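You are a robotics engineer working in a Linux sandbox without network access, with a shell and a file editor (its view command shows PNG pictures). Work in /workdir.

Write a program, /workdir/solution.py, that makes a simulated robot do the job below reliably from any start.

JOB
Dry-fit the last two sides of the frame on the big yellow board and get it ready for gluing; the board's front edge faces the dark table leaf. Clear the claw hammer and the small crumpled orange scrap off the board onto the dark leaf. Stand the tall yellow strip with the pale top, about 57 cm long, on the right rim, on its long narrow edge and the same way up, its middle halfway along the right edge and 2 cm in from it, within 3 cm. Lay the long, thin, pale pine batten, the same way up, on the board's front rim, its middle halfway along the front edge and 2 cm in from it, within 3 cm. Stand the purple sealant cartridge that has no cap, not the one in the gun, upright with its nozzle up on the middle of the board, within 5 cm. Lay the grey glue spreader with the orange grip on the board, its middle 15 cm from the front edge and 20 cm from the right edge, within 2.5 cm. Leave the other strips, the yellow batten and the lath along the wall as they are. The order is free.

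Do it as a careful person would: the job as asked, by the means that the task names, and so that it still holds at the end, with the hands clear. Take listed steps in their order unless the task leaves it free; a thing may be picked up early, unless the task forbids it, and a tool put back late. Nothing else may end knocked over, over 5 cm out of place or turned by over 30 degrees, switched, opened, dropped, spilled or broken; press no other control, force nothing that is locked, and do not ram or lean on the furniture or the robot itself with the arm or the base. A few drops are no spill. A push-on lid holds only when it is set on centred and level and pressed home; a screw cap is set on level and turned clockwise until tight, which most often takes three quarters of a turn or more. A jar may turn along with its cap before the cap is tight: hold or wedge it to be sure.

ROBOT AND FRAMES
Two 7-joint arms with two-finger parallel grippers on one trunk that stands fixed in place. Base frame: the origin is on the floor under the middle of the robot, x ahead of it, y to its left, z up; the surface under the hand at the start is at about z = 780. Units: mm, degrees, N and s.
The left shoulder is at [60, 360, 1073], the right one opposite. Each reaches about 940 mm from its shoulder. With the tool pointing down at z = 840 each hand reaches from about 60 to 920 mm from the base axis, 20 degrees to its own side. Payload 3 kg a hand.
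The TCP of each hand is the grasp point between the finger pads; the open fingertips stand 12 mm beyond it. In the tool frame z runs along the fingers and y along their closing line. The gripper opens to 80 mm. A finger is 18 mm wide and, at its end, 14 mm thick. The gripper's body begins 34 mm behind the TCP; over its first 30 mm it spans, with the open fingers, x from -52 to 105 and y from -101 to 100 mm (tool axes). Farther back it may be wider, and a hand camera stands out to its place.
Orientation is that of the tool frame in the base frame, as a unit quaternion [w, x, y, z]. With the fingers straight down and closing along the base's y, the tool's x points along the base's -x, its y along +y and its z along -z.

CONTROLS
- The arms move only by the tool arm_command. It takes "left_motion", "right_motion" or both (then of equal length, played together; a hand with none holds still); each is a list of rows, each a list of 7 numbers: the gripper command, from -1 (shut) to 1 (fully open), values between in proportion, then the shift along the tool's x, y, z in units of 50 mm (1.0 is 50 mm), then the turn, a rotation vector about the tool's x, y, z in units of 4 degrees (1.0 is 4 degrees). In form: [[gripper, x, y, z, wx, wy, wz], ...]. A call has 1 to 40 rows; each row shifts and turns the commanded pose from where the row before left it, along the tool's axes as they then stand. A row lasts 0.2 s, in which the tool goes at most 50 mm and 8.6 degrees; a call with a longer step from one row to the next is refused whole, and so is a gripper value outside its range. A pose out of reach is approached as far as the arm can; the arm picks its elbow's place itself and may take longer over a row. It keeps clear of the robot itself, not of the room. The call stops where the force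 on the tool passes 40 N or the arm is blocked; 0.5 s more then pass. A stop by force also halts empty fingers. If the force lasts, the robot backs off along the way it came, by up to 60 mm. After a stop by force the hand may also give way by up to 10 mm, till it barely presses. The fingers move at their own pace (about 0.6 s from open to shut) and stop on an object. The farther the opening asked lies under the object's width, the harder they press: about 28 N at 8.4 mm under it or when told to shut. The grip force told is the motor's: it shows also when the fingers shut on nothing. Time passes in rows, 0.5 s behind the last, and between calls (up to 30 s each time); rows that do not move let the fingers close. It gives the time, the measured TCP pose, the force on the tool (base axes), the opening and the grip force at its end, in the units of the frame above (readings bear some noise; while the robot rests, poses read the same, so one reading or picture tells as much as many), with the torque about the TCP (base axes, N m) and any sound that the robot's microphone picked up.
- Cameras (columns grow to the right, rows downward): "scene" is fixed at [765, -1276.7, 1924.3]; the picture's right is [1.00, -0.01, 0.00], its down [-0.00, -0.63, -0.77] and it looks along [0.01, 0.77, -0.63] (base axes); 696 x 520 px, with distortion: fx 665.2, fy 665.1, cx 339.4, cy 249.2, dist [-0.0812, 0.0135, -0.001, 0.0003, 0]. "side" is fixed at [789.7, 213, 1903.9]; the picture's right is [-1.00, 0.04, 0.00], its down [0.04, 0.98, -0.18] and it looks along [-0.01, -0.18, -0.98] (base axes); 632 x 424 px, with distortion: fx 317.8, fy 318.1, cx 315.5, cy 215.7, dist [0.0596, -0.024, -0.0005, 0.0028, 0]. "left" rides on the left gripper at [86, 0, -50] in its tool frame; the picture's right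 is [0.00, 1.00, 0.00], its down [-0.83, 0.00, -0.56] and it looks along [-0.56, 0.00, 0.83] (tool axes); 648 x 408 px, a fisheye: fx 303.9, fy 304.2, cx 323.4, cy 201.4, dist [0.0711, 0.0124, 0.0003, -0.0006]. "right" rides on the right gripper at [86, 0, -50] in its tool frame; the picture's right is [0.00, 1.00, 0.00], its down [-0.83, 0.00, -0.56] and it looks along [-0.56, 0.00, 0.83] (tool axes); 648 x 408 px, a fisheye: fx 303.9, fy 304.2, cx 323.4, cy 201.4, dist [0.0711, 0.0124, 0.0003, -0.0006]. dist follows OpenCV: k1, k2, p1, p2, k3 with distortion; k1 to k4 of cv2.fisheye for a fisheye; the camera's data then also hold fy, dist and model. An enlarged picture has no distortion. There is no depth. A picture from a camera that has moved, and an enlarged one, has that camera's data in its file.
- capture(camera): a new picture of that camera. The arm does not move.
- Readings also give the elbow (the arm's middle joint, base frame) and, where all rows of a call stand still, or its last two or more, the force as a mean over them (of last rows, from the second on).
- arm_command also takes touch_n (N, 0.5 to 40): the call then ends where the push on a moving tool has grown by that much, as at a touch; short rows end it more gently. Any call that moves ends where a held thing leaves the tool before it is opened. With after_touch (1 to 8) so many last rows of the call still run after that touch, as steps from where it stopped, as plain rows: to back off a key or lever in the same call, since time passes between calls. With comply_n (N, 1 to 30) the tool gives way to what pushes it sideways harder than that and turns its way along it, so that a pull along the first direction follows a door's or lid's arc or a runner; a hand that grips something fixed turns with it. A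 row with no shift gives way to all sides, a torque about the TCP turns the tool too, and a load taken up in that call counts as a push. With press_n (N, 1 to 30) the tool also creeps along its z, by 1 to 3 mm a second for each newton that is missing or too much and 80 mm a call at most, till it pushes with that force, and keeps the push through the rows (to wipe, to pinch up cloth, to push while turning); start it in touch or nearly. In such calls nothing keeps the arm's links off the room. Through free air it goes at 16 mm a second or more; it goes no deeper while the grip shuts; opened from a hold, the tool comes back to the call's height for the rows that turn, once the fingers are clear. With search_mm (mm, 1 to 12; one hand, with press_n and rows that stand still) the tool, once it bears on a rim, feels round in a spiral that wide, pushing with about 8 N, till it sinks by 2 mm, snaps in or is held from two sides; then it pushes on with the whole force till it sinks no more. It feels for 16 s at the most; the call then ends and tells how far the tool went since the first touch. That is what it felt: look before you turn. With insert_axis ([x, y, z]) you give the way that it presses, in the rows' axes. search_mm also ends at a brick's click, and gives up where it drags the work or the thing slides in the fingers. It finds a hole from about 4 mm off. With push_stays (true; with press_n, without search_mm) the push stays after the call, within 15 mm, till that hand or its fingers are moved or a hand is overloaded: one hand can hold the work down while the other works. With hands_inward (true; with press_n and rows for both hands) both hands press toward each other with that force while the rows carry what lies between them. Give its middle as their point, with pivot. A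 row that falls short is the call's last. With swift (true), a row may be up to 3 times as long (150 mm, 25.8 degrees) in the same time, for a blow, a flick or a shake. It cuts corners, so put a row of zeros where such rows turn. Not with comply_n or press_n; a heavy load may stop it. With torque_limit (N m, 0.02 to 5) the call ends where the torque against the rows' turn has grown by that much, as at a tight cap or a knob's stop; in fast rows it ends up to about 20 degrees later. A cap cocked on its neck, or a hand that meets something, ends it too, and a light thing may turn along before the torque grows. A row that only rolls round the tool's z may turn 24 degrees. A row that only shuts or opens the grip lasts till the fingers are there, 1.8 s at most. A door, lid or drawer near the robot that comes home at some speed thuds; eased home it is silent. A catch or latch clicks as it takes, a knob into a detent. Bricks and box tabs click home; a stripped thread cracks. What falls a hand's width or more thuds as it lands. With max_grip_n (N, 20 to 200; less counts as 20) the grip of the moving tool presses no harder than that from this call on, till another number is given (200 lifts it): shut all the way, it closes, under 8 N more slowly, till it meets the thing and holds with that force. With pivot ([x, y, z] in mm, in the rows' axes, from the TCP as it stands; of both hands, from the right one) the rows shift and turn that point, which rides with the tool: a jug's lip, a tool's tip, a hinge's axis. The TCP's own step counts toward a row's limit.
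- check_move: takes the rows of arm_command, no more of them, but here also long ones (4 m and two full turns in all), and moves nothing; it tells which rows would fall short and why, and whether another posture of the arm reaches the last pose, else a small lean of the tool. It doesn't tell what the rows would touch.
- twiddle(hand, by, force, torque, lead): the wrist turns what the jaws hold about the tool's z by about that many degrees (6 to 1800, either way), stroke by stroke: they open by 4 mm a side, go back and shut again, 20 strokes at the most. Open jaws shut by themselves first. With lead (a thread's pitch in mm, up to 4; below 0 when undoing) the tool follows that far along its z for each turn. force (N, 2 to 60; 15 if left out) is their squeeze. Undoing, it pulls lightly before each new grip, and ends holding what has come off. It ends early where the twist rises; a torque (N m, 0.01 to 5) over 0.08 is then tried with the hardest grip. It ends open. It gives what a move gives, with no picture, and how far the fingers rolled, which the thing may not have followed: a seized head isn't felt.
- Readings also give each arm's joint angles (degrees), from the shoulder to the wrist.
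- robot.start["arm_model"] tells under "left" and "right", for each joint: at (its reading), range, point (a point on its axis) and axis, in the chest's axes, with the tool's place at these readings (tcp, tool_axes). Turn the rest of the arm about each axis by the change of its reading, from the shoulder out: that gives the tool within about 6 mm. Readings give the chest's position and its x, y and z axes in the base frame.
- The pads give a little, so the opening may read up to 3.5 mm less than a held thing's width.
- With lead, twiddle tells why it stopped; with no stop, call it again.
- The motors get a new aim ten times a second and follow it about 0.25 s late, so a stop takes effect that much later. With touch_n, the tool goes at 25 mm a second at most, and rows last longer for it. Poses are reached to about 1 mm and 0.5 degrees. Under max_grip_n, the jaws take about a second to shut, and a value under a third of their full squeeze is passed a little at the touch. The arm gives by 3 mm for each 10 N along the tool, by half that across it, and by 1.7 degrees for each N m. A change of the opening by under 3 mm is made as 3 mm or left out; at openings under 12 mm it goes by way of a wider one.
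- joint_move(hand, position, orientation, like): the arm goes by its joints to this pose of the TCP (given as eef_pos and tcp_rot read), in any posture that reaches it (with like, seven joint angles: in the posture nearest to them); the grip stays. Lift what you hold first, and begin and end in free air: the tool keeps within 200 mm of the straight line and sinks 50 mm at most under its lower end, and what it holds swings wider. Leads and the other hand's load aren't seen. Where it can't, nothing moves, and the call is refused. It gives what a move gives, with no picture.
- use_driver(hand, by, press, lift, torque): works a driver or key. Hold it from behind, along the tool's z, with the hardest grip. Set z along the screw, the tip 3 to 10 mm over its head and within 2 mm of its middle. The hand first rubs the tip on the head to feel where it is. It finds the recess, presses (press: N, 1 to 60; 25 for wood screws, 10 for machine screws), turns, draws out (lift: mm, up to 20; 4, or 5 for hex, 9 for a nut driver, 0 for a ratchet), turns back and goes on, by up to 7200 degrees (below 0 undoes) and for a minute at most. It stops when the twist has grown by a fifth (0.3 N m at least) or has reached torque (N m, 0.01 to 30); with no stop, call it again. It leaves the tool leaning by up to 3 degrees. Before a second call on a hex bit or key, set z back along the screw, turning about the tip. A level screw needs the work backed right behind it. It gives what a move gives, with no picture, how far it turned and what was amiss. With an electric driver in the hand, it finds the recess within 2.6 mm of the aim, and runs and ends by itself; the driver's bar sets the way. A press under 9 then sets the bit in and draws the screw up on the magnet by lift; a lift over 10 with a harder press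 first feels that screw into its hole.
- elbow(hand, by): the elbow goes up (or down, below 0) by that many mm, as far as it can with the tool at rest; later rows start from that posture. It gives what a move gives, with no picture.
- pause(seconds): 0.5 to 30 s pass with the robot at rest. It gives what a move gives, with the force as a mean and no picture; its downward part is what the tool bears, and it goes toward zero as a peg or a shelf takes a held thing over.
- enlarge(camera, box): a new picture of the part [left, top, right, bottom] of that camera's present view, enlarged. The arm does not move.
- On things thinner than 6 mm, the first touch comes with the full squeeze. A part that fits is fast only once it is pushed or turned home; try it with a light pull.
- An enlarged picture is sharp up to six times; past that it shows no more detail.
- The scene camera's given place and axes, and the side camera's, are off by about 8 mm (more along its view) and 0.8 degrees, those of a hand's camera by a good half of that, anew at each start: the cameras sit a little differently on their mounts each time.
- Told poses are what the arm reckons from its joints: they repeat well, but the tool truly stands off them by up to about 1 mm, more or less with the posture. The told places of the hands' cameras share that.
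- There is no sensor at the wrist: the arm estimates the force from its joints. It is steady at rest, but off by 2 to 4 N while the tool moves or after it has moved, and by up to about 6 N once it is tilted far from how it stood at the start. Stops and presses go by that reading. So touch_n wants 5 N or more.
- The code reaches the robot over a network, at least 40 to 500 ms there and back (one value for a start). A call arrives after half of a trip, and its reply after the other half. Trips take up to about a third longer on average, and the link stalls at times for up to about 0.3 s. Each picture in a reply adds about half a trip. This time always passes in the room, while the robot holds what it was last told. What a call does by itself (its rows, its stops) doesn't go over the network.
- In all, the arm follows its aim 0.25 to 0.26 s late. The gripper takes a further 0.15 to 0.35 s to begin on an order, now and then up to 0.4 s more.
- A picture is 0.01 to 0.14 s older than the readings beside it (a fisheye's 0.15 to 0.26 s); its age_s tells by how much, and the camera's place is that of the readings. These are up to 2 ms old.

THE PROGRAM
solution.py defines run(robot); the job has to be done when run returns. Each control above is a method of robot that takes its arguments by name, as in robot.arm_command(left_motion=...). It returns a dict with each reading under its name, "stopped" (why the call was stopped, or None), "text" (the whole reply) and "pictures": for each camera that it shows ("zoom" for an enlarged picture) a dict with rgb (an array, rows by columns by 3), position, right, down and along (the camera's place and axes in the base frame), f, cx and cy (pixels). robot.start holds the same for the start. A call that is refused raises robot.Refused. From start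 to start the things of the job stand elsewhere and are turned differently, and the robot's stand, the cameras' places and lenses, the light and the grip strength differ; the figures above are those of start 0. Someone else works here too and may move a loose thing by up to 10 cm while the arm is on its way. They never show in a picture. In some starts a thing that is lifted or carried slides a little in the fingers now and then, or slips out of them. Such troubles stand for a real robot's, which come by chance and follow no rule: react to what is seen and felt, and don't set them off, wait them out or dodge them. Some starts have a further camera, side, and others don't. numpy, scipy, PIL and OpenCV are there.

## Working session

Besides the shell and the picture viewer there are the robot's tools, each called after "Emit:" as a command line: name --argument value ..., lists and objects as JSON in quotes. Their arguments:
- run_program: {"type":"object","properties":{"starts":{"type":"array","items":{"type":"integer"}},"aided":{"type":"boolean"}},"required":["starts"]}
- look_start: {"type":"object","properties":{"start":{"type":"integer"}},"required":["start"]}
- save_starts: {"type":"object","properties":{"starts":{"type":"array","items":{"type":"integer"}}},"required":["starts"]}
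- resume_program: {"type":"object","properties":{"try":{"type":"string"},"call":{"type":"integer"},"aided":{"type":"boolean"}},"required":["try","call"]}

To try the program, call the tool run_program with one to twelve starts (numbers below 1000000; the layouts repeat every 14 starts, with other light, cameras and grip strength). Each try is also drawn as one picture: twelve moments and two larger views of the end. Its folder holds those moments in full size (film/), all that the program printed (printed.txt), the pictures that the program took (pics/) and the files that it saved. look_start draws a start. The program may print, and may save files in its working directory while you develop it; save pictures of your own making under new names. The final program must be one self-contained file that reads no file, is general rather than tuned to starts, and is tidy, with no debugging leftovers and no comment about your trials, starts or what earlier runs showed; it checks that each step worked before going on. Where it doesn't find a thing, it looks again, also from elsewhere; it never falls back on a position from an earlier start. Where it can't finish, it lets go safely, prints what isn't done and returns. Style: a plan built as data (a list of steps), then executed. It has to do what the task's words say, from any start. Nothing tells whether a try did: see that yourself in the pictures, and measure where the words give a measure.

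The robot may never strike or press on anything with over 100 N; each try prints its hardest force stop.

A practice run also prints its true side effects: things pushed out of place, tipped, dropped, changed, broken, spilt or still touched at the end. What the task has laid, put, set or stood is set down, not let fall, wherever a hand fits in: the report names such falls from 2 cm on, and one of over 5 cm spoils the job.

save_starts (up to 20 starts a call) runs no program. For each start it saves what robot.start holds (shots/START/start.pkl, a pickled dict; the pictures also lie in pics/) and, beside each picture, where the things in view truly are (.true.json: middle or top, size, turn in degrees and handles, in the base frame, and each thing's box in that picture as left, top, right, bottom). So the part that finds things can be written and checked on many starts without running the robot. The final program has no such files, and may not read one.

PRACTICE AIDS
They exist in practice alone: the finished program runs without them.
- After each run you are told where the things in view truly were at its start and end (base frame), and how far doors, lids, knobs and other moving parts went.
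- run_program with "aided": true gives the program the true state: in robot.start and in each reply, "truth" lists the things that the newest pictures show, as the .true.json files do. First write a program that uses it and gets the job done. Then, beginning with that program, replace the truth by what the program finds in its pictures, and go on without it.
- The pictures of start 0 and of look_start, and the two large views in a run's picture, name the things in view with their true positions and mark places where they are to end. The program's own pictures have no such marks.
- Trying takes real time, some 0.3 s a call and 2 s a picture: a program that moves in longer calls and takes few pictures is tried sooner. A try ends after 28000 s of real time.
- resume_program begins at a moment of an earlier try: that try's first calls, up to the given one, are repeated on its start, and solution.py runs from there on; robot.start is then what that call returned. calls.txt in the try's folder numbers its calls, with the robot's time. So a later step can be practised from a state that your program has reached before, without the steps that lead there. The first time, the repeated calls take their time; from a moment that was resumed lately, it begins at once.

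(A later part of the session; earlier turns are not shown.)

```bash
cd /workdir; ls; ls dev; wc -l dev/p*.py solution.py; cat dev/mk.sh; cat dev/p1_head.py
```

```text
dev
pics
runs
shots
solution.py
start0
view
base.py
cam.py
cv.py
data.py
e1.py
e2.py
e3.py
e4.py
fake.py
fk.sh
log.txt
mk.sh
mk_aided.sh
old
p1_head.py
p2_arms.py
p3_aided.py
p3_eyes.py
p4_plan.py
p5_job.py
p6_debug.py
pv.py
sheet.py
show.sh
sum.sh
t1.py
t2.py
t3.py
t4.py
t5.py
t6.py
t7.py
t8.py
t9.py
truth.py
vis.py
   247 dev/p1_head.py
   194 dev/p2_arms.py
    46 dev/p3_aided.py
   303 dev/p3_eyes.py
   303 dev/p4_plan.py
   211 dev/p5_job.py
   101 dev/p6_debug.py
     6 dev/pv.py
  1359 solution.py
  2770 total
cd /workdir; cat dev/p1_head.py dev/p2_arms.py dev/p3_eyes.py dev/p4_plan.py dev/p5_job.py > solution.py
[ "$1" = debug ] && cat dev/p6_debug.py >> solution.py
python -m pyflakes solution.py 2>/dev/null | head; python -c "import ast;ast.parse(open('/workdir/solution.py').read())"; wc -l solution.py
"""Dry-fit the last two sides of the frame on the yellow board and get it ready for gluing.

PLAN lists the steps. Each step is a closed loop: look for the thing, stop if it is at its goal,
else choose a hand, a grip and a route, carry it there and look again. A thing that no one hand
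can take all the way is set down on the dark leaf for the other hand. Units: mm, degrees, N.
"""
import contextlib
import itertools
from dataclasses import dataclass, replace
from typing import NamedTuple

import cv2
import numpy as np
from scipy.optimize import least_squares
from scipy.spatial.transform import Rotation

TABLE_Z = 780.0
BOARD_Z = TABLE_Z + 4.0
BOARD_DEPTH, BOARD_WIDTH = 523.0, 801.0
FRONT, RIGHT = -BOARD_DEPTH / 2, -BOARD_WIDTH / 2     # edges in the board's frame
LEAF_WIDTH, LEAF_SEAM = 257.0, 15.0                   # a dark seam joins the leaf to the bench
HANDS = ("left", "right")
SIDE = {"left": 1, "right": -1}


# ---------------------------------------------------------------- geometry

def heading(angle):
    return np.array([np.cos(np.radians(angle)), np.sin(np.radians(angle))])


def bearing(vector):
    return float(np.degrees(np.arctan2(vector[1], vector[0])))


def wrap(angle, period=360.0):
    return (angle + period / 2) % period - period / 2


def unit(vector):
    return vector / max(np.linalg.norm(vector), 1e-9)


class Place(NamedTuple):
    """A frame on the table: its origin and the direction of its first axis."""
    x: float
    y: float
    yaw: float

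    @property
    def xy(self):
        return np.array([self.x, self.y])

    @property
    def axes(self):
        return np.array([heading(self.yaw), heading(self.yaw + 90)])

    def to_base(self, points):
        return self.xy + np.asarray(points, float) @ self.axes

    def to_own(self, points):
        return (np.asarray(points, float) - self.xy) @ self.axes.T

    def at(self, u, v, turn=0.0):
        return Place(*self.to_base([u, v]), self.yaw + turn)


class Pose(NamedTuple):
    """A hand's TCP. With tilt 0 the fingers point down and the camera is on the side opposite to
    yaw; tilt leans the fingers toward yaw. Yaw is not wrapped: it tells how the wrist is wound."""
    x: float
    y: float
    z: float
    yaw: float
    tilt: float

    @property
    def xyz(self):
        return np.array(self[:3])

    @property
    def rotation(self):
        (cy, sy), (ct, st) = heading(self.yaw), heading(self.tilt)
        return np.array([[-cy * ct, -sy, cy * st], [-sy * ct, cy, sy * st], [-st, 0.0, -ct]])

    def shifted(self, dx=0.0, dy=0.0, dz=0.0):
        return self._replace(x=self.x + dx, y=self.y + dy, z=self.z + dz)


def subdivide(poses, step, turn):
    """The poses after the first one, with more between them: at most step and turn apart."""
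    fine = []
    for a, b in zip(poses, poses[1:]):
        change = np.subtract(b, a)
        count = int(np.ceil(max(np.linalg.norm(change[:3]) / step, np.hypot(*change[3:]) / turn, 1)))
        fine += [Pose(*(a + change * (i + 1) / count)) for i in range(count)]
    return fine


def gaps(movers, obstacles):
    """The room that columns (x, y, radius, bottom) leave to each of the columns (x, y, radius, top)."""
    a, b = movers[:, None], obstacles[None]
    beside = np.hypot(a[..., 0] - b[..., 0], a[..., 1] - b[..., 1]) - a[..., 2] - b[..., 2]
    return np.maximum(beside, a[..., 3] - b[..., 3]).min(0)


def gap(movers, obstacles):
    return float(gaps(movers, obstacles).min(initial=np.inf))


def bar(start, end, radius):
    """Discs (u, v, radius) that fill a bar."""
    count = int(np.hypot(*np.subtract(end, start)) / max(radius, 12)) + 2
    return [(*point, radius) for point in np.linspace(start, end, count)]


# ---------------------------------------------------------------- the things

TINTS = {   # of log red, green and blue
    "pale": lambda red, green, blue: blue,
    "white": lambda red, green, blue: (red + blue) / 2,
    "black": lambda red, green, blue: 0.5 * blue - 1.5 * red,
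    "cool": lambda red, green, blue: blue - red,
    "purple": lambda red, green, blue: np.maximum(np.minimum(red + 0.1, blue) - green, -0.05),
    "orange": lambda red, green, blue: np.minimum(red - green, 1.2 * (green - blue)),
}


class Part(NamedTuple):
    """A rectangle of a thing that stands out in a tint from both its sides, along one axis or both."""
    tint: str
    contrast: float          # a modest contrast in that tint
    middle: tuple
    size: tuple
    weight: float = 1.0
    axes: tuple = (1,)


@dataclass(frozen=True, eq=False)
class Thing:
    """A thing as it lies, in its own frame; the fingers close across its first axis."""
    name: str
    discs: list              # its footprint
    height: float
    parts: tuple             # how it looks from above
    seen_at: float           # the height of those parts
    grip_at: tuple           # the best point to hold it
    grip_shifts: tuple       # other points along its axis, each with how much worse it is
    grip_z: float            # the TCP's height over its underside
    tilts: tuple
    opening: float
    held: tuple              # the openings that mean it is held
    period: int = 360        # the turn after which it is the same again
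    skews: tuple = (0,)      # how far the hand may be turned against it

    @property
    def extent(self):
        return max(np.hypot(u, v) + radius for u, v, radius in self.discs)

    def columns(self, place, z):
        discs = np.array(self.discs)
        return np.column_stack([place.to_base(discs[:, :2]), discs[:, 2], np.full(len(discs), z)])


HAMMER = Thing(
    "hammer", bar((-142, 0), (130, 0), 14) + bar((138, -50), (138, 45), 18), height=33,
    parts=(Part("black", 0.15, (-25, 0), (264, 23), 0.6), Part("pale", 0.2, (141, 5), (25, 100), 0.4, (0,))), seen_at=18,
    grip_at=(88, 0), grip_shifts=((0, 0), (-12, 2), (10, 2), (-30, 6)), grip_z=15,
    tilts=(0, -15, 15, -30), opening=64, held=(14, 36))
SCRAP = Thing(
    "scrap", [(0, 0, 23)], height=10, parts=(), seen_at=4,
    grip_at=(0, 0), grip_shifts=((0, 0), (-5, 2), (5, 2), (-9, 5), (9, 5), (-13, 9), (13, 9)), grip_z=0,
    tilts=(0, -15, -25, -35, -40, -45), opening=60, held=(-5, 45), period=180,
    skews=(0, -15, 15, -30, 30, -45, 45, -65, 65, 90))
STRIP = Thing(
    "strip", bar((-278, 0), (278, 0), 7), height=48,
    parts=(Part("pale", 0.15, (0, 0), (570, 13), 0.75), Part("white", 0.08, (80, 0), (124, 10), 0.25, (0, 1))), seen_at=43,
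    grip_at=(0, 0), grip_shifts=tuple((s, abs(s) / 12) for s in range(-90, 91, 15)), grip_z=28,
    tilts=(0, -10, -20), opening=50, held=(8, 18), period=180)
BATTEN = Thing(
    "batten", bar((-297, 0), (297, 0), 8), height=18,
    parts=(Part("pale", 0.2, (0, 0), (610, 15)),), seen_at=16,
    grip_at=(0, 0), grip_shifts=tuple((s, abs(s) / 20) for s in range(-180, 181, 20)), grip_z=14,
    tilts=(0, -12, -24), opening=50, held=(9, 20), period=180)
CARTRIDGE = Thing(
    "cartridge", bar((-87, 0), (87, 0), 24) + bar((115, 0), (200, 0), 8), height=47,
    parts=(Part("purple", 0.06, (-2, 0), (216, 46), 0.75), Part("white", 0.1, (150, 0), (80, 13), 0.25)), seen_at=31,
    grip_at=(30, 0), grip_shifts=((0, 0), (15, 2), (30, 5), (45, 9)), grip_z=27,
    tilts=(0, -8, -15), opening=66, held=(40, 51))
SPREADER = Thing(
    "spreader", bar((-20, 24), (20, 24), 13) + bar((-10, -6), (10, -6), 22) + bar((-27, -27), (27, -27), 11), height=14,
    parts=(Part("orange", 0.12, (0, 23), (58, 22), 0.6), Part("cool", 0.05, (0, -11), (52, 42), 0.4, (0,))), seen_at=7,
    grip_at=(0, 24), grip_shifts=((0, 0),), grip_z=16,
    tilts=(0, -15, 15, -30), opening=50, held=(12, 28))
CARTRIDGE_BASE, CARTRIDGE_RADIUS = -110.0, 23.5
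STANDING = replace(CARTRIDGE, discs=[(0, 0, 50)], height=330)    # the upright cartridge, with room around it
THINGS = (STRIP, BATTEN, HAMMER, CARTRIDGE, SPREADER, SCRAP)     # each is looked for knowing those before it


# ---------------------------------------------------------------- the plan

class OnLeaf(NamedTuple):
    """Anywhere on the dark leaf, best at this y of the base frame, turned in one of these ways."""
    y: float
    turns: tuple


class OnBoard(NamedTuple):
    """With its middle at a point of the board's frame; turn None leaves the direction free."""
    u: float
    v: float
    turn: float
    within: float


class Upright(NamedTuple):
    """Standing on its base at a point of the board's frame."""
    u: float
    v: float
    within: float


class Step(NamedTuple):
    text: str
    thing: Thing
    goal: tuple


ANY_TURN = tuple(range(0, 360, 30))
CLEAR_HAMMER = Step("clear the hammer onto the leaf", HAMMER, OnLeaf(420, (90, 270)))
CLEAR_SCRAP = Step("clear the scrap onto the leaf", SCRAP, OnLeaf(690, ANY_TURN))
LAY_BATTEN = Step("lay the batten on the front rim", BATTEN, OnBoard(FRONT + 22, 0, 90, 15))
STAND_STRIP = Step("stand the strip on the right rim", STRIP, OnBoard(0, RIGHT + 24, 0, 14))
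LAY_SPREADER = Step("lay the spreader on the board", SPREADER, OnBoard(FRONT + 150, RIGHT + 200, None, 12))
LOOK_OVER = [CLEAR_SCRAP, CLEAR_HAMMER, LAY_BATTEN, STAND_STRIP, LAY_SPREADER]     # a step that holds costs one look
PLAN = [
    CLEAR_HAMMER,
    Step("take the cartridge away from the right rim", CARTRIDGE, OnLeaf(100, (270,))),
    Step("set the strip aside, so that it and the batten need not cross", STRIP, OnBoard(30, 238, -30, 25)),
    CLEAR_SCRAP,
    LAY_BATTEN,
    STAND_STRIP,
    LAY_SPREADER,
    *LOOK_OVER,
    Step("stand the cartridge on the middle of the board", CARTRIDGE, Upright(0, 0, 35)),
    *LOOK_OVER,
]
```

```bash
cd /workdir; cat dev/p2_arms.py
```

```text
# ---------------------------------------------------------------- the arms

UPPER_ARM, FOREARM, FOREARM_BEND = 326.6, 392.8, 12.1
WRIST_BEHIND, WRIST_ASIDE = 207.0, 88.0
CAMERA_IN_TOOL = np.array([86.0, 0.0, -50.0])
TRAVEL_Z = TABLE_Z + 150
HAND_BALLS = np.array([(0, y, -55, 21) for y in range(-80, 81, 20)]
                      + [(-36, 0, -60, 19), (95, 0, -68, 21), (0, 0, -140, 46)], float)


class Trouble(Exception):
    """A move did not go as planned; the step looks again and starts over."""


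class Arms:
    """Moves the hands along lists of poses and tells which poses they can take."""

    def __init__(self, robot):
        self.robot = robot
        self.reading = robot.start
        self.opening, self.busy = dict.fromkeys(HANDS, 80.0), None
        self.tall = np.zeros((0, 4))        # columns that reach above the travel height
        self.shoulder, self.roll_range, self.aim = {}, {}, {}
        for hand in HANDS:
            model = robot.start["arm_model"][hand]
            self.shoulder[hand] = np.add(robot.start["chest position"], model["point"][0])
            self.roll_range[hand] = model["range"][6]
            roll = SIDE[hand] * self.reading[hand + "_joint angles"][6]
            self.aim[hand] = Pose(0, 0, 0, roll, 0)

    def width(self, hand):
        return self.reading[hand + "_width"]

    def frame(self, hand):
        w, x, y, z = self.reading[hand + "_tcp_rot"]
        return np.array(self.reading[hand + "_eef_pos"]), Rotation.from_quat([x, y, z, w]).as_matrix()

    def pose(self, hand):
        position, rotation = self.frame(hand)
        last = self.aim[hand].yaw
        yaw = last + wrap(bearing(rotation[:, 1]) - 90 - last)
        return Pose(*position, yaw, bearing((-rotation[2, 2], -rotation[2, 0])))

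    def outward(self, hand, xy):
        return bearing(np.asarray(xy) - self.shoulder[hand][:2])

    def nearest_first(self, xy):
        """The hands, first the one that is best placed to look at a point."""
        return sorted(HANDS, key=lambda hand: np.linalg.norm(xy - self.shoulder[hand][:2]) - 120 * (hand == self.busy))

    def posture(self, hand, pose):
        """The wrist's place, how far it is from full stretch, and its bend and roll, elbow up."""
        rotation = pose.rotation
        axis = rotation[:, 2]
        behind = pose.xyz - WRIST_BEHIND * axis - self.shoulder[hand]
        forearm = out = unit(np.array([behind[0], behind[1], 0.0]))
        for _ in range(5):
            aside = unit(forearm - (forearm @ axis) * axis)
            wrist = behind - WRIST_ASIDE * (aside if aside @ out > -0.3 else -aside)
            span = np.linalg.norm(wrist)
            cosine = (span ** 2 + FOREARM ** 2 - UPPER_ARM ** 2) / (2 * span * FOREARM)
            dip = np.degrees(np.arccos(np.clip(cosine, -1, 1)) - np.arcsin(wrist[2] / span)) + FOREARM_BEND
            level, drop = heading(dip)
            forearm = np.array([*(level * unit(wrist[:2])), -drop])
        bend = np.degrees(np.arccos(np.clip(forearm @ axis, -1, 1))) * (1 if aside @ out > -0.3 else -1)
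        wound = pose.yaw - bearing(out)
        roll = wound + wrap(-bearing((-aside @ rotation[:, 0], aside @ rotation[:, 1])) - wound)
        return wrist + self.shoulder[hand], UPPER_ARM + FOREARM - span, bend, SIDE[hand] * roll

    def windings(self, hand, pose, slack=8.0):
        """The pose in each winding of the wrist that the arm can take with that much reach to spare."""
        if np.linalg.norm(pose.xyz - self.shoulder[hand]) > UPPER_ARM + FOREARM + WRIST_BEHIND + 20:
            return []
        _, spare, bend, roll = self.posture(hand, pose)
        low, high = self.roll_range[hand]
        return [pose._replace(yaw=pose.yaw + turn) for turn in (-720, -360, 0, 360, 720)
                if slack <= spare < 460 and 12 < bend < 150 and low + 12 < roll + SIDE[hand] * turn < high - 12]

    def can_take(self, hand, pose, slack=8.0):
        return pose in self.windings(hand, pose, slack)

    def columns(self, hand, pose, opening):
        """The fingers, hand and wrist as columns (x, y, radius, bottom)."""
        fingers = [(0, s * (opening / 2 + 7), 4, 9) for s in (-1, 1)]
        balls = np.vstack([fingers, HAND_BALLS])
        centres = np.vstack([pose.xyz + balls[:, :3] @ pose.rotation.T, self.posture(hand, pose)[0]])
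        radii = np.append(balls[:, 3], 62)
        return np.column_stack([centres[:, :2], radii, centres[:, 2] - radii])

    def passes(self, hand, pose):
        return gap(self.columns(hand, pose, 80), self.tall) > 20

    def _rows(self, hand, poses, step, turn):
        position, rotation = self.frame(hand)
        grip = self.opening[hand] / 40 - 1
        rows = []
        for pose in subdivide([self.pose(hand), *poses], step, turn):
            shift = rotation.T @ (pose.xyz - position)
            twist = Rotation.from_matrix(rotation.T @ pose.rotation).as_rotvec(degrees=True)
            rows.append([float(value) for value in (grip, *shift / 50, *twist / 4)])
            position, rotation = pose.xyz, pose.rotation
        return rows

    def confirms(self, hand, poses):
        """Whether the robot itself finds the whole way in reach."""
        try:
            reply = self.robot.check_move(**{hand + "_motion": self._rows(hand, poses, 900, 35)})
        except self.robot.Refused:
            return False
        return "fall short" not in reply["text"]

    def _command(self, hand, rows, **options):
        try:
            self.reading = self.robot.arm_command(**{hand + "_motion": rows}, **options)
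        except self.robot.Refused as refusal:
            raise Trouble(f"a move was refused: {refusal}") from None
        return self.reading["stopped"]

    def move(self, hand, *poses, step=45.0, turn=7.5, **options):
        """Goes through the poses; returns why it stopped early, or None."""
        poses = subdivide([self.pose(hand), *poses], step * 0.9, turn * 0.9)
        for first in range(0, len(poses), 30):
            part = poses[first:first + 30]
            rows = self._rows(hand, part, step * 1.1, turn * 1.1)
            stopped = self._command(hand, rows[:40], **options)
            self.aim[hand] = part[self.nearest(hand, part)]
            if stopped:
                return stopped
        return None

    def _miss(self, hand, pose):
        position, rotation = self.frame(hand)
        angle = np.degrees(Rotation.from_matrix(rotation.T @ pose.rotation).magnitude())
        return np.linalg.norm(position - pose.xyz) + 2 * angle

    def nearest(self, hand, poses):
        """The index of the pose that the hand is nearest to."""
        return int(np.argmin([self._miss(hand, pose) for pose in poses]))

    def _expect(self, hand, pose, stopped):
        if stopped or self._miss(hand, pose) > 15:
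            raise Trouble(f"the {hand} hand did not arrive ({stopped or 'out of reach'})")

    def go(self, hand, *poses, **options):
        """A move that has to arrive."""
        self._expect(hand, poses[-1], self.move(hand, *poses, **options))

    def grip(self, hand, opening, **options):
        self.opening[hand] = float(np.clip(opening, 0, 80))
        self._command(hand, [[self.opening[hand] / 40 - 1, 0, 0, 0, 0, 0, 0]] * 3, **options)

    def way_to(self, hand, goal):
        """Poses that take an empty hand up, over and down to the goal."""
        start = self.pose(hand)
        high = [pose._replace(z=max(pose.z, TRAVEL_Z)) for pose in (start, goal)]
        over = subdivide(high, 120, 40)
        return [self.eased(hand, pose) for pose in [high[0], *over[:-1]]] + [high[1], goal]

    def eased(self, hand, pose):
        """A pose near this one that the arm can take, clear of what is tall."""
        out = heading(self.outward(hand, pose[:2]))
        shifts = (0, -20, 20, -50, 50, -100, 100) if self.passes(hand, pose) else range(-30, -400, -30)
        for lean, shift in itertools.product((1.0, 0.6, 0.3, 0.0), shifts):
            eased = pose.shifted(*(shift * out))._replace(tilt=lean * pose.tilt)
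            if self.can_take(hand, eased, 2.0) and self.passes(hand, eased):
                return eased
        return pose

    def travel(self, hand, goal):
        """Parks the other hand and takes this one, wide open, to the goal; anew if its upper arm gets twisted."""
        self.park(HANDS[1 - HANDS.index(hand)])
        self.opening[hand], self.busy = 80.0, hand
        stopped = self.move(hand, *self.way_to(hand, goal))
        if abs(self.reading[hand + "_joint angles"][2]) > 80:
            self.park(hand)
            stopped = self.move(hand, *self.way_to(hand, goal))
        self._expect(hand, goal, stopped)

    def park(self, hand):
        """Takes the hand out to its side and untwists the upper arm there."""
        now = self.pose(hand)
        spot = self.shoulder[hand][:2] + (330, 290 * SIDE[hand])
        if np.linalg.norm(now.xyz[:2] - spot) > 30:
            out = self.outward(hand, spot)
            wound = np.clip(SIDE[hand] * (now.yaw - out), -180, 90)
            self.go(hand, *self.way_to(hand, Pose(*spot, TABLE_Z + 280, out + SIDE[hand] * wound, 0)))
        swing, _, twist, elbow, _, bend, roll = self.reading[hand + "_joint angles"]
        if abs(twist) > 35:
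            with contextlib.suppress(self.robot.Refused):
                self.reading = self.robot.joint_move(
                    hand=hand, position=self.reading[hand + "_eef_pos"], orientation=self.reading[hand + "_tcp_rot"],
                    like=[swing + twist, 0, 0, elbow, 0, bend, roll])
```

```bash
cd /workdir; cat dev/p3_eyes.py
```

```text
# ---------------------------------------------------------------- seeing

FINGER_BOXES = [((-12, 37, -10), (12, 58, 15)), ((-14, 40, -36), (14, 72, -6)), ((-21, 0, -70), (21, 104, -31))]
LEAST_SCORE = 0.15


class Picture:
    """A camera's picture as layers: log red, green and blue, and whether the room is seen there."""

    def __init__(self, shot, camera):
        self.shot, self.camera = shot, camera
        self.position = np.array(shot["position"], float)
        self.axes = np.column_stack([shot["right"], shot["down"], shot["along"]])
        rgb = cv2.GaussianBlur(np.asarray(shot["rgb"], np.float32), (3, 3), 0.6)
        self.layers = np.dstack([np.log(rgb + 10), np.ones(rgb.shape[:2], np.float32)])

    def corrected(self, correction):
        """The camera's place and axes after a shift and a turn in its own axes."""
        turn = Rotation.from_rotvec(correction[3:], degrees=True).as_matrix()
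        return self.position + self.axes @ correction[:3], self.axes @ turn

    def pixels(self, points):
        """Column and row of base-frame points, and whether they are in the lens's field."""
        shot = self.shot
        x, y, z = np.moveaxis((points - self.position) @ self.axes, -1, 0)
        k, off_axis = shot.get("dist", np.zeros(5)), np.hypot(x, y) + 1e-9
        angle = np.minimum(np.arctan2(off_axis, z), 1.4)
        if shot.get("model") == "fisheye":
            radius, limit = angle * np.polyval([*k[3::-1], 1], angle ** 2), 1.08
        else:
            radius, limit = np.tan(angle) * np.polyval([k[4], k[1], k[0], 1], np.tan(angle) ** 2), 0.93
        pixels = np.stack([shot["cx"] + shot["f"] * radius * x / off_axis,
                           shot["cy"] + shot.get("fy", shot["f"]) * radius * y / off_axis], -1)
        return pixels.astype(np.float32), angle < limit

    def hide_hand(self, position, rotation):
        """Marks the open fingers and the palm as not seen."""
        hidden = np.zeros(self.layers.shape[:2], np.uint8)
        for (low, high), side in itertools.product(FINGER_BOXES, (1, -1)):
            box = np.array(list(itertools.product(*np.linspace(low, high, 5).T))) * (1, side, 1)
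            outline = cv2.convexHull(self.pixels(position + box @ rotation.T)[0])
            cv2.fillConvexPoly(hidden, outline.astype(np.int32), 1)
        self.layers[..., 3] = 1 - hidden

    def sample(self, points):
        """The layers at a grid of base-frame points."""
        pixels, in_view = self.pixels(points)
        layers = cv2.remap(self.layers, pixels, None, cv2.INTER_LINEAR)
        layers[..., 3] = in_view & (layers[..., 3] > 0.99)
        return layers


def grid(frame, us, vs, z):
    """Base-frame points on a level grid of a frame: rows along its first axis."""
    xy = frame.to_base(np.stack(np.meshgrid(us, vs, indexing="ij"), -1))
    return np.dstack([xy, np.full(xy.shape[:2], z)])


def span(reach, step):
    return step * np.arange(-int(reach / step), int(reach / step) + 1)


def yellowness(layers):
    red, green, blue = np.moveaxis(layers[..., :3], -1, 0)
    return np.float32(np.clip((green - blue - 0.15) / 0.3, 0, 1) * (red > green) * (red > np.log(80)))


def rough_board(pictures, near, reach):
    """Where a rectangle of the board's size covers most yellow and has least of it around."""
    step, best = 6.0, (0.15 * BOARD_DEPTH * BOARD_WIDTH, None)
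    us, vs = span(reach - FRONT + 50, step), span(reach - RIGHT + 50, step)
    sizes = [(int((BOARD_WIDTH + rim) / step) | 1, int((BOARD_DEPTH + rim) / step) | 1) for rim in (0, 70)]
    for turn in span(12, 1.5):
        frame = near.at(0, 0, turn)
        views = [picture.sample(grid(frame, us, vs, BOARD_Z)) for picture in pictures]
        yellow = np.max([yellowness(view) * view[..., 3] for view in views], 0)
        inner, outer = (cv2.boxFilter(yellow, -1, size, normalize=False, borderType=cv2.BORDER_CONSTANT)
                        for size in sizes)
        score = (2 * inner - outer) * step ** 2
        i, j = np.unravel_index(score.argmax(), score.shape)
        if score[i, j] > best[0]:
            best = score[i, j], frame.at(us[i], vs[j])
    return best[1]


def edge_rays(picture, board):
    """Rays, in the camera's axes, to points of the board's front, back and right edges, each with
    that edge's outward direction and its distance from the middle."""
    found = []
    for turn, distance, half in ((180, -FRONT, -RIGHT), (0, -FRONT, -RIGHT), (-90, -RIGHT, -FRONT)):
        points = grid(board.at(0, 0, turn), distance + span(24, 0.5), span(half - 15, 3), BOARD_Z)
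        layers = picture.sample(points)
        warmth = cv2.GaussianBlur(np.exp(layers[..., 0]) - np.exp(layers[..., 2]), (3, 0), 1, sigmaY=2)
        drop = -np.gradient(warmth, axis=0)
        for j, i in enumerate(drop[12:-12].argmax(0) + 12):
            if layers[i - 12:i + 13, j, 3].all() and warmth[i - 12, j] > 60 and abs(warmth[i + 12, j]) < 30:
                found.append([*((points[i, j] - picture.position) @ picture.axes), *heading(turn), distance])
    return np.array(found).reshape(-1, 6)


def fit_board(pictures, board):
    """The board's place and each hand camera's correction that bring all views of its edges together."""
    rays = [edge_rays(picture, board) for picture in pictures]

    def unpack(values):
        return board.at(*values[:3]), dict(zip(HANDS, values[3:].reshape(2, 6)))

    def misfit(values):
        frame, corrections = unpack(values)
        misses = [3 * values[3:] / np.tile([4, 4, 4, 0.4, 0.4, 0.4], 2)]
        for picture, found in zip(pictures, rays):
            position, axes = picture.corrected(corrections[picture.camera])
            ways = found[:, :3] @ axes.T
            points = position[:2] + ways[:, :2] * (BOARD_Z - position[2]) / ways[:, 2:]
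            miss = (frame.to_own(points) * found[:, 3:5]).sum(1) - found[:, 5]
            misses.append(miss / (1 + miss ** 2 / 2) ** 0.35)
        return np.concatenate(misses)

    return unpack(least_squares(misfit, np.zeros(15)).x)


def leaf_edge(pictures, board):
    """Where, in the board's frame, the dark leaf ends and the pale bench begins."""
    us, rise = np.arange(FRONT - 200, FRONT + 1), 0
    for picture in pictures:
        layers = picture.sample(grid(board, us, span(-RIGHT, 10), TABLE_Z))
        rise = rise + ((layers[6:, :, 1] - layers[:-6, :, 1]) * layers[6:, :, 3] * layers[:-6, :, 3]).sum(1)
    return float(us[3 + rise.argmax()]) - LEAF_SEAM


def level_map(picture, frame, reach, step, z, hidden):
    """The picture laid flat at a height around a frame; the columns in hidden count as not seen."""
    ticks = span(reach, step)
    layers = picture.sample(grid(frame, ticks, ticks, z))
    seen, eye = np.ascontiguousarray(layers[..., 3]), picture.position
    for x, y, radius, top in hidden:
        for level in np.linspace(TABLE_Z, top, 3):
            scale = (eye[2] - z) / max(eye[2] - level, 20)
            u, v = frame.to_own(eye[:2] + scale * ((x, y) - eye[:2])) / step + len(ticks) // 2
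            cv2.circle(seen, (round(v), round(u)), round((scale * radius + 3) / step), 0, -1)
    layers[..., 3] = seen
    return layers


def turned(layers, angle, rows, columns):
    """The middle of a level map in a frame that is turned by the angle against the map's."""
    (cosine, sine), middle = heading(angle), layers.shape[0] // 2
    turn = np.array([[cosine, sine], [-sine, cosine]])
    warp = np.column_stack([turn, middle - turn @ (columns, rows)])
    return cv2.warpAffine(layers, warp, (2 * columns + 1, 2 * rows + 1), flags=cv2.INTER_LINEAR | cv2.WARP_INVERSE_MAP)


def mean_along(image, size, axis):
    """The mean over a window of any size, centred on each cell."""
    weights = np.clip(size / 2 + 0.5 - np.abs(span(size / 2 + 0.5, 1)), 0, 1)
    return cv2.filter2D(image, -1, np.expand_dims(weights / weights.sum(), 1 - axis), borderType=cv2.BORDER_CONSTANT)


def mean_around(image, radius):
    ticks = span(radius, 1)
    disc = np.float32(np.hypot(*np.meshgrid(ticks, ticks)) <= radius)
    return cv2.filter2D(image, -1, disc / disc.sum(), borderType=cv2.BORDER_CONSTANT)


def part_score(layers, part, step, any_colour=False):
    """For a thing at each cell of a map, how well this part of it shows; what is not seen counts nothing."""
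    tinted = TINTS[part.tint](*np.moveaxis(layers[..., :3], -1, 0))
    layers = np.dstack([tinted, layers if any_colour else layers[..., 3]])
    scores = []
    for axis in part.axes:
        width, length = part.size[axis], part.size[1 - axis]
        margin = np.clip(width / 4, 4.5, 10)
        inner, outer = mean_along(layers, 0.8 * width / step, axis), mean_along(layers, margin / step, axis)
        offset = round((width / 2 + margin) / step)
        left, right = inner - np.roll(outer, offset, axis), inner - np.roll(outer, -offset, axis)
        seen = (inner[..., -1] > 0.99) & (left[..., -1] < 0.01) & (right[..., -1] < 0.01)
        contrast = np.maximum(np.minimum(left[..., 0], right[..., 0]), 0)
        if any_colour:      # in glare a pale bar may be the darker one
            ridge = np.einsum("ijk,ijk->ij", left[..., 1:4], right[..., 1:4])
            contrast = np.maximum(contrast, np.sqrt(np.clip(ridge, 0, part.contrast ** 2)))
        scores.append(mean_along((contrast / (contrast + part.contrast) - 0.25) * seen, length / step, 1 - axis))
    return part.weight * np.roll(np.min(scores, 0), [-round(offset / step) for offset in part.middle], (0, 1))


class Search(NamedTuple):
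    """A search for a thing in some pictures."""
    thing: Thing
    pictures: list
    hidden: list             # columns of other things that could be taken for it
    bias: object             # what a place adds to the score, as a function of base-frame points

    def match(self, frame, reach, turns, step):
        """The best score of the thing's parts within a reach (along, across) of a frame, and the place."""
        thing = self.thing
        extent = np.abs(np.array(thing.discs)[:, :2]).max(0) + 45
        rows, columns = ((extent + reach) / step).astype(int)
        size = min(np.hypot(*(extent + reach)), thing.extent + 25 + max(reach))
        maps = [level_map(picture, frame, size, step, BOARD_Z + thing.seen_at, self.hidden) for picture in self.pictures]
        us, vs = span(reach[0], step), span(reach[1], step)
        window = np.ix_(rows + np.round(us / step).astype(int), columns + np.round(vs / step).astype(int))
        best = -np.inf, frame
        for turn in turns:
            views = [turned(layers, turn, rows, columns) for layers in maps]
            score = sum(part_score(view, part, step, any_colour=step <= 1 and part.size[0] > 500)
                        for view in views for part in thing.parts)
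            score = score[window] + self.bias(grid(frame.at(0, 0, turn), us, vs, 0)[..., :2])
            i, j = np.unravel_index(score.argmax(), score.shape)
            if score[i, j] > best[0]:
                best = float(score[i, j]), frame.at(0, 0, turn).at(us[i], vs[j])
        return best

    def shape(self, frame, reach):
        """Tries the thing's parts at every place and turn, coarsely and then finely."""
        thing, width = self.thing, self.thing.parts[0].size[1]
        step, turn = min(width / 3.5, 6), min(np.degrees(0.45 * width / thing.extent), 10)
        turns = np.arange(0, 360 if len(thing.parts) > 1 else 180, turn)
        score, place = self.match(frame, (reach, reach), turns, step)
        return score, self.match(place, (thing.extent / 4 + 10, 8), span(turn, turn / 6), 1.0)[1]

    def creases(self, frame, reach):
        """A small yellow or orange patch full of edges with none around it; its first axis runs along them."""
        step = 1.5
        ticks = span(reach + 50, step)
        cells, score, slopes = grid(frame, ticks, ticks, 0)[..., :2], 0, []
        for picture in self.pictures:
            layers = level_map(picture, frame, reach + 50, step, BOARD_Z + self.thing.seen_at, self.hidden)
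            slope = np.dstack(np.gradient(cv2.GaussianBlur(layers[..., 1], (0, 0), 0.8), step))
            steep = np.linalg.norm(slope, axis=2) + 1e-9
            counts = cv2.erode(layers[..., 3], np.ones((7, 7))) * cv2.dilate(yellowness(layers), np.ones((5, 5)))
            edges = counts * steep ** 2 / (steep ** 2 + 0.018 ** 2)
            beside = mean_around(edges, 12 / step)
            ring = [np.roll(beside, np.round(40 / step * heading(turn)).astype(int), (0, 1)) for turn in ANY_TURN]
            score = score + np.maximum(mean_around(edges, 18 / step) - 0.8 * np.max(ring, 0), 0)
            slopes.append(slope * (edges / steep)[..., None])
        score = np.where(np.linalg.norm(cells - frame.xy, axis=2) < reach, score + self.bias(cells), -np.inf)
        middle, slopes = cells[np.unravel_index(score.argmax(), score.shape)], np.array(slopes)
        for _ in range(3):
            near = np.linalg.norm(cells - middle, axis=2) < 28
            middle = np.average(cells[near], 0, np.linalg.norm(slopes[:, near], axis=2).sum(0) + 1e-6)
        across = slopes[:, near].reshape(-1, 2)
        return float(score.max()), Place(*middle, frame.yaw + bearing(np.linalg.eigh(across.T @ across)[1][:, 0]))


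class Eyes:
    """Takes pictures and finds the board and the things in them."""

    def __init__(self, robot, arms):
        self.robot, self.arms = robot, arms
        self.corrections = dict.fromkeys(HANDS, np.zeros(6))

    def picture(self, hand):
        picture = Picture(self.robot.capture(camera=hand)["pictures"][hand], hand)
        picture.position, picture.axes = picture.corrected(self.corrections[hand])
        picture.hide_hand(*self.arms.frame(hand))
        return picture

    def fixed_pictures(self):
        cameras = [camera for camera in self.robot.start["pictures"] if camera not in HANDS]
        return [Picture(self.robot.capture(camera=camera)["pictures"][camera], camera) for camera in cameras]

    def measure(self, pictures, board):
        """Puts the hand cameras right by the board's edges; returns the board and the leaf's edge."""
        board, self.corrections = fit_board(pictures, board)
        for picture in pictures:
            picture.position, picture.axes = picture.corrected(self.corrections[picture.camera])
        return board, leaf_edge(pictures, board)

    def search(self, thing, pictures, bench, near):
        alike = [other for other in bench.places if other is not thing
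                 and (thing.extent < 100 or {thing, other} == {STRIP, BATTEN})]

        def bias(xy):
            far = np.linalg.norm(xy - near.xy, axis=-1) / 5000 if near else 0
            return np.where(bench.may_hold(thing, xy), -far, -np.inf)

        return Search(thing, pictures, bench.columns(alike), bias)

    def find(self, thing, pictures, bench, near=None):
        """The thing's place, near the given one or anywhere on the bench; None if it does not show."""
        search = self.search(thing, pictures, bench, near)
        frame, reach = (near, 140) if near else (bench.board.at(-150, -100), 620 - thing.extent)
        score, place = search.shape(frame, reach) if thing.parts else search.creases(frame, reach)
        return place if score > LEAST_SCORE else None

    def still_at(self, thing, picture, bench, place):
        """The place, put right by a close picture that may show only a part of the thing; None if it has moved."""
        if thing.extent < 100:
            found = self.find(thing, [picture], bench, place)
        else:
            score, found = self.search(thing, [picture], bench, place).match(place, (70, 16), span(3, 0.5), 1.0)
            along = found.to_own(place.xy)[0]
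            found = found.at(along, 0) if score > LEAST_SCORE and abs(along) < 35 else None
        return found if found and np.linalg.norm(found.xy - place.xy) < 12 else None

    def standing(self, picture, xy, within):
        """Whether the cartridge's purple tube rises over this point."""
        facing = Place(*xy, bearing(xy - picture.position[:2]))
        offsets = span(within + 50, 1)
        points = np.vstack([grid(facing, [0], offsets, BOARD_Z + height) for height in 160 + span(40, 1)])
        score = part_score(picture.sample(points), CARTRIDGE.parts[0]._replace(size=(80, 2 * CARTRIDGE_RADIUS)), 1)
        return score[40, np.abs(offsets) < within].max() > LEAST_SCORE
```

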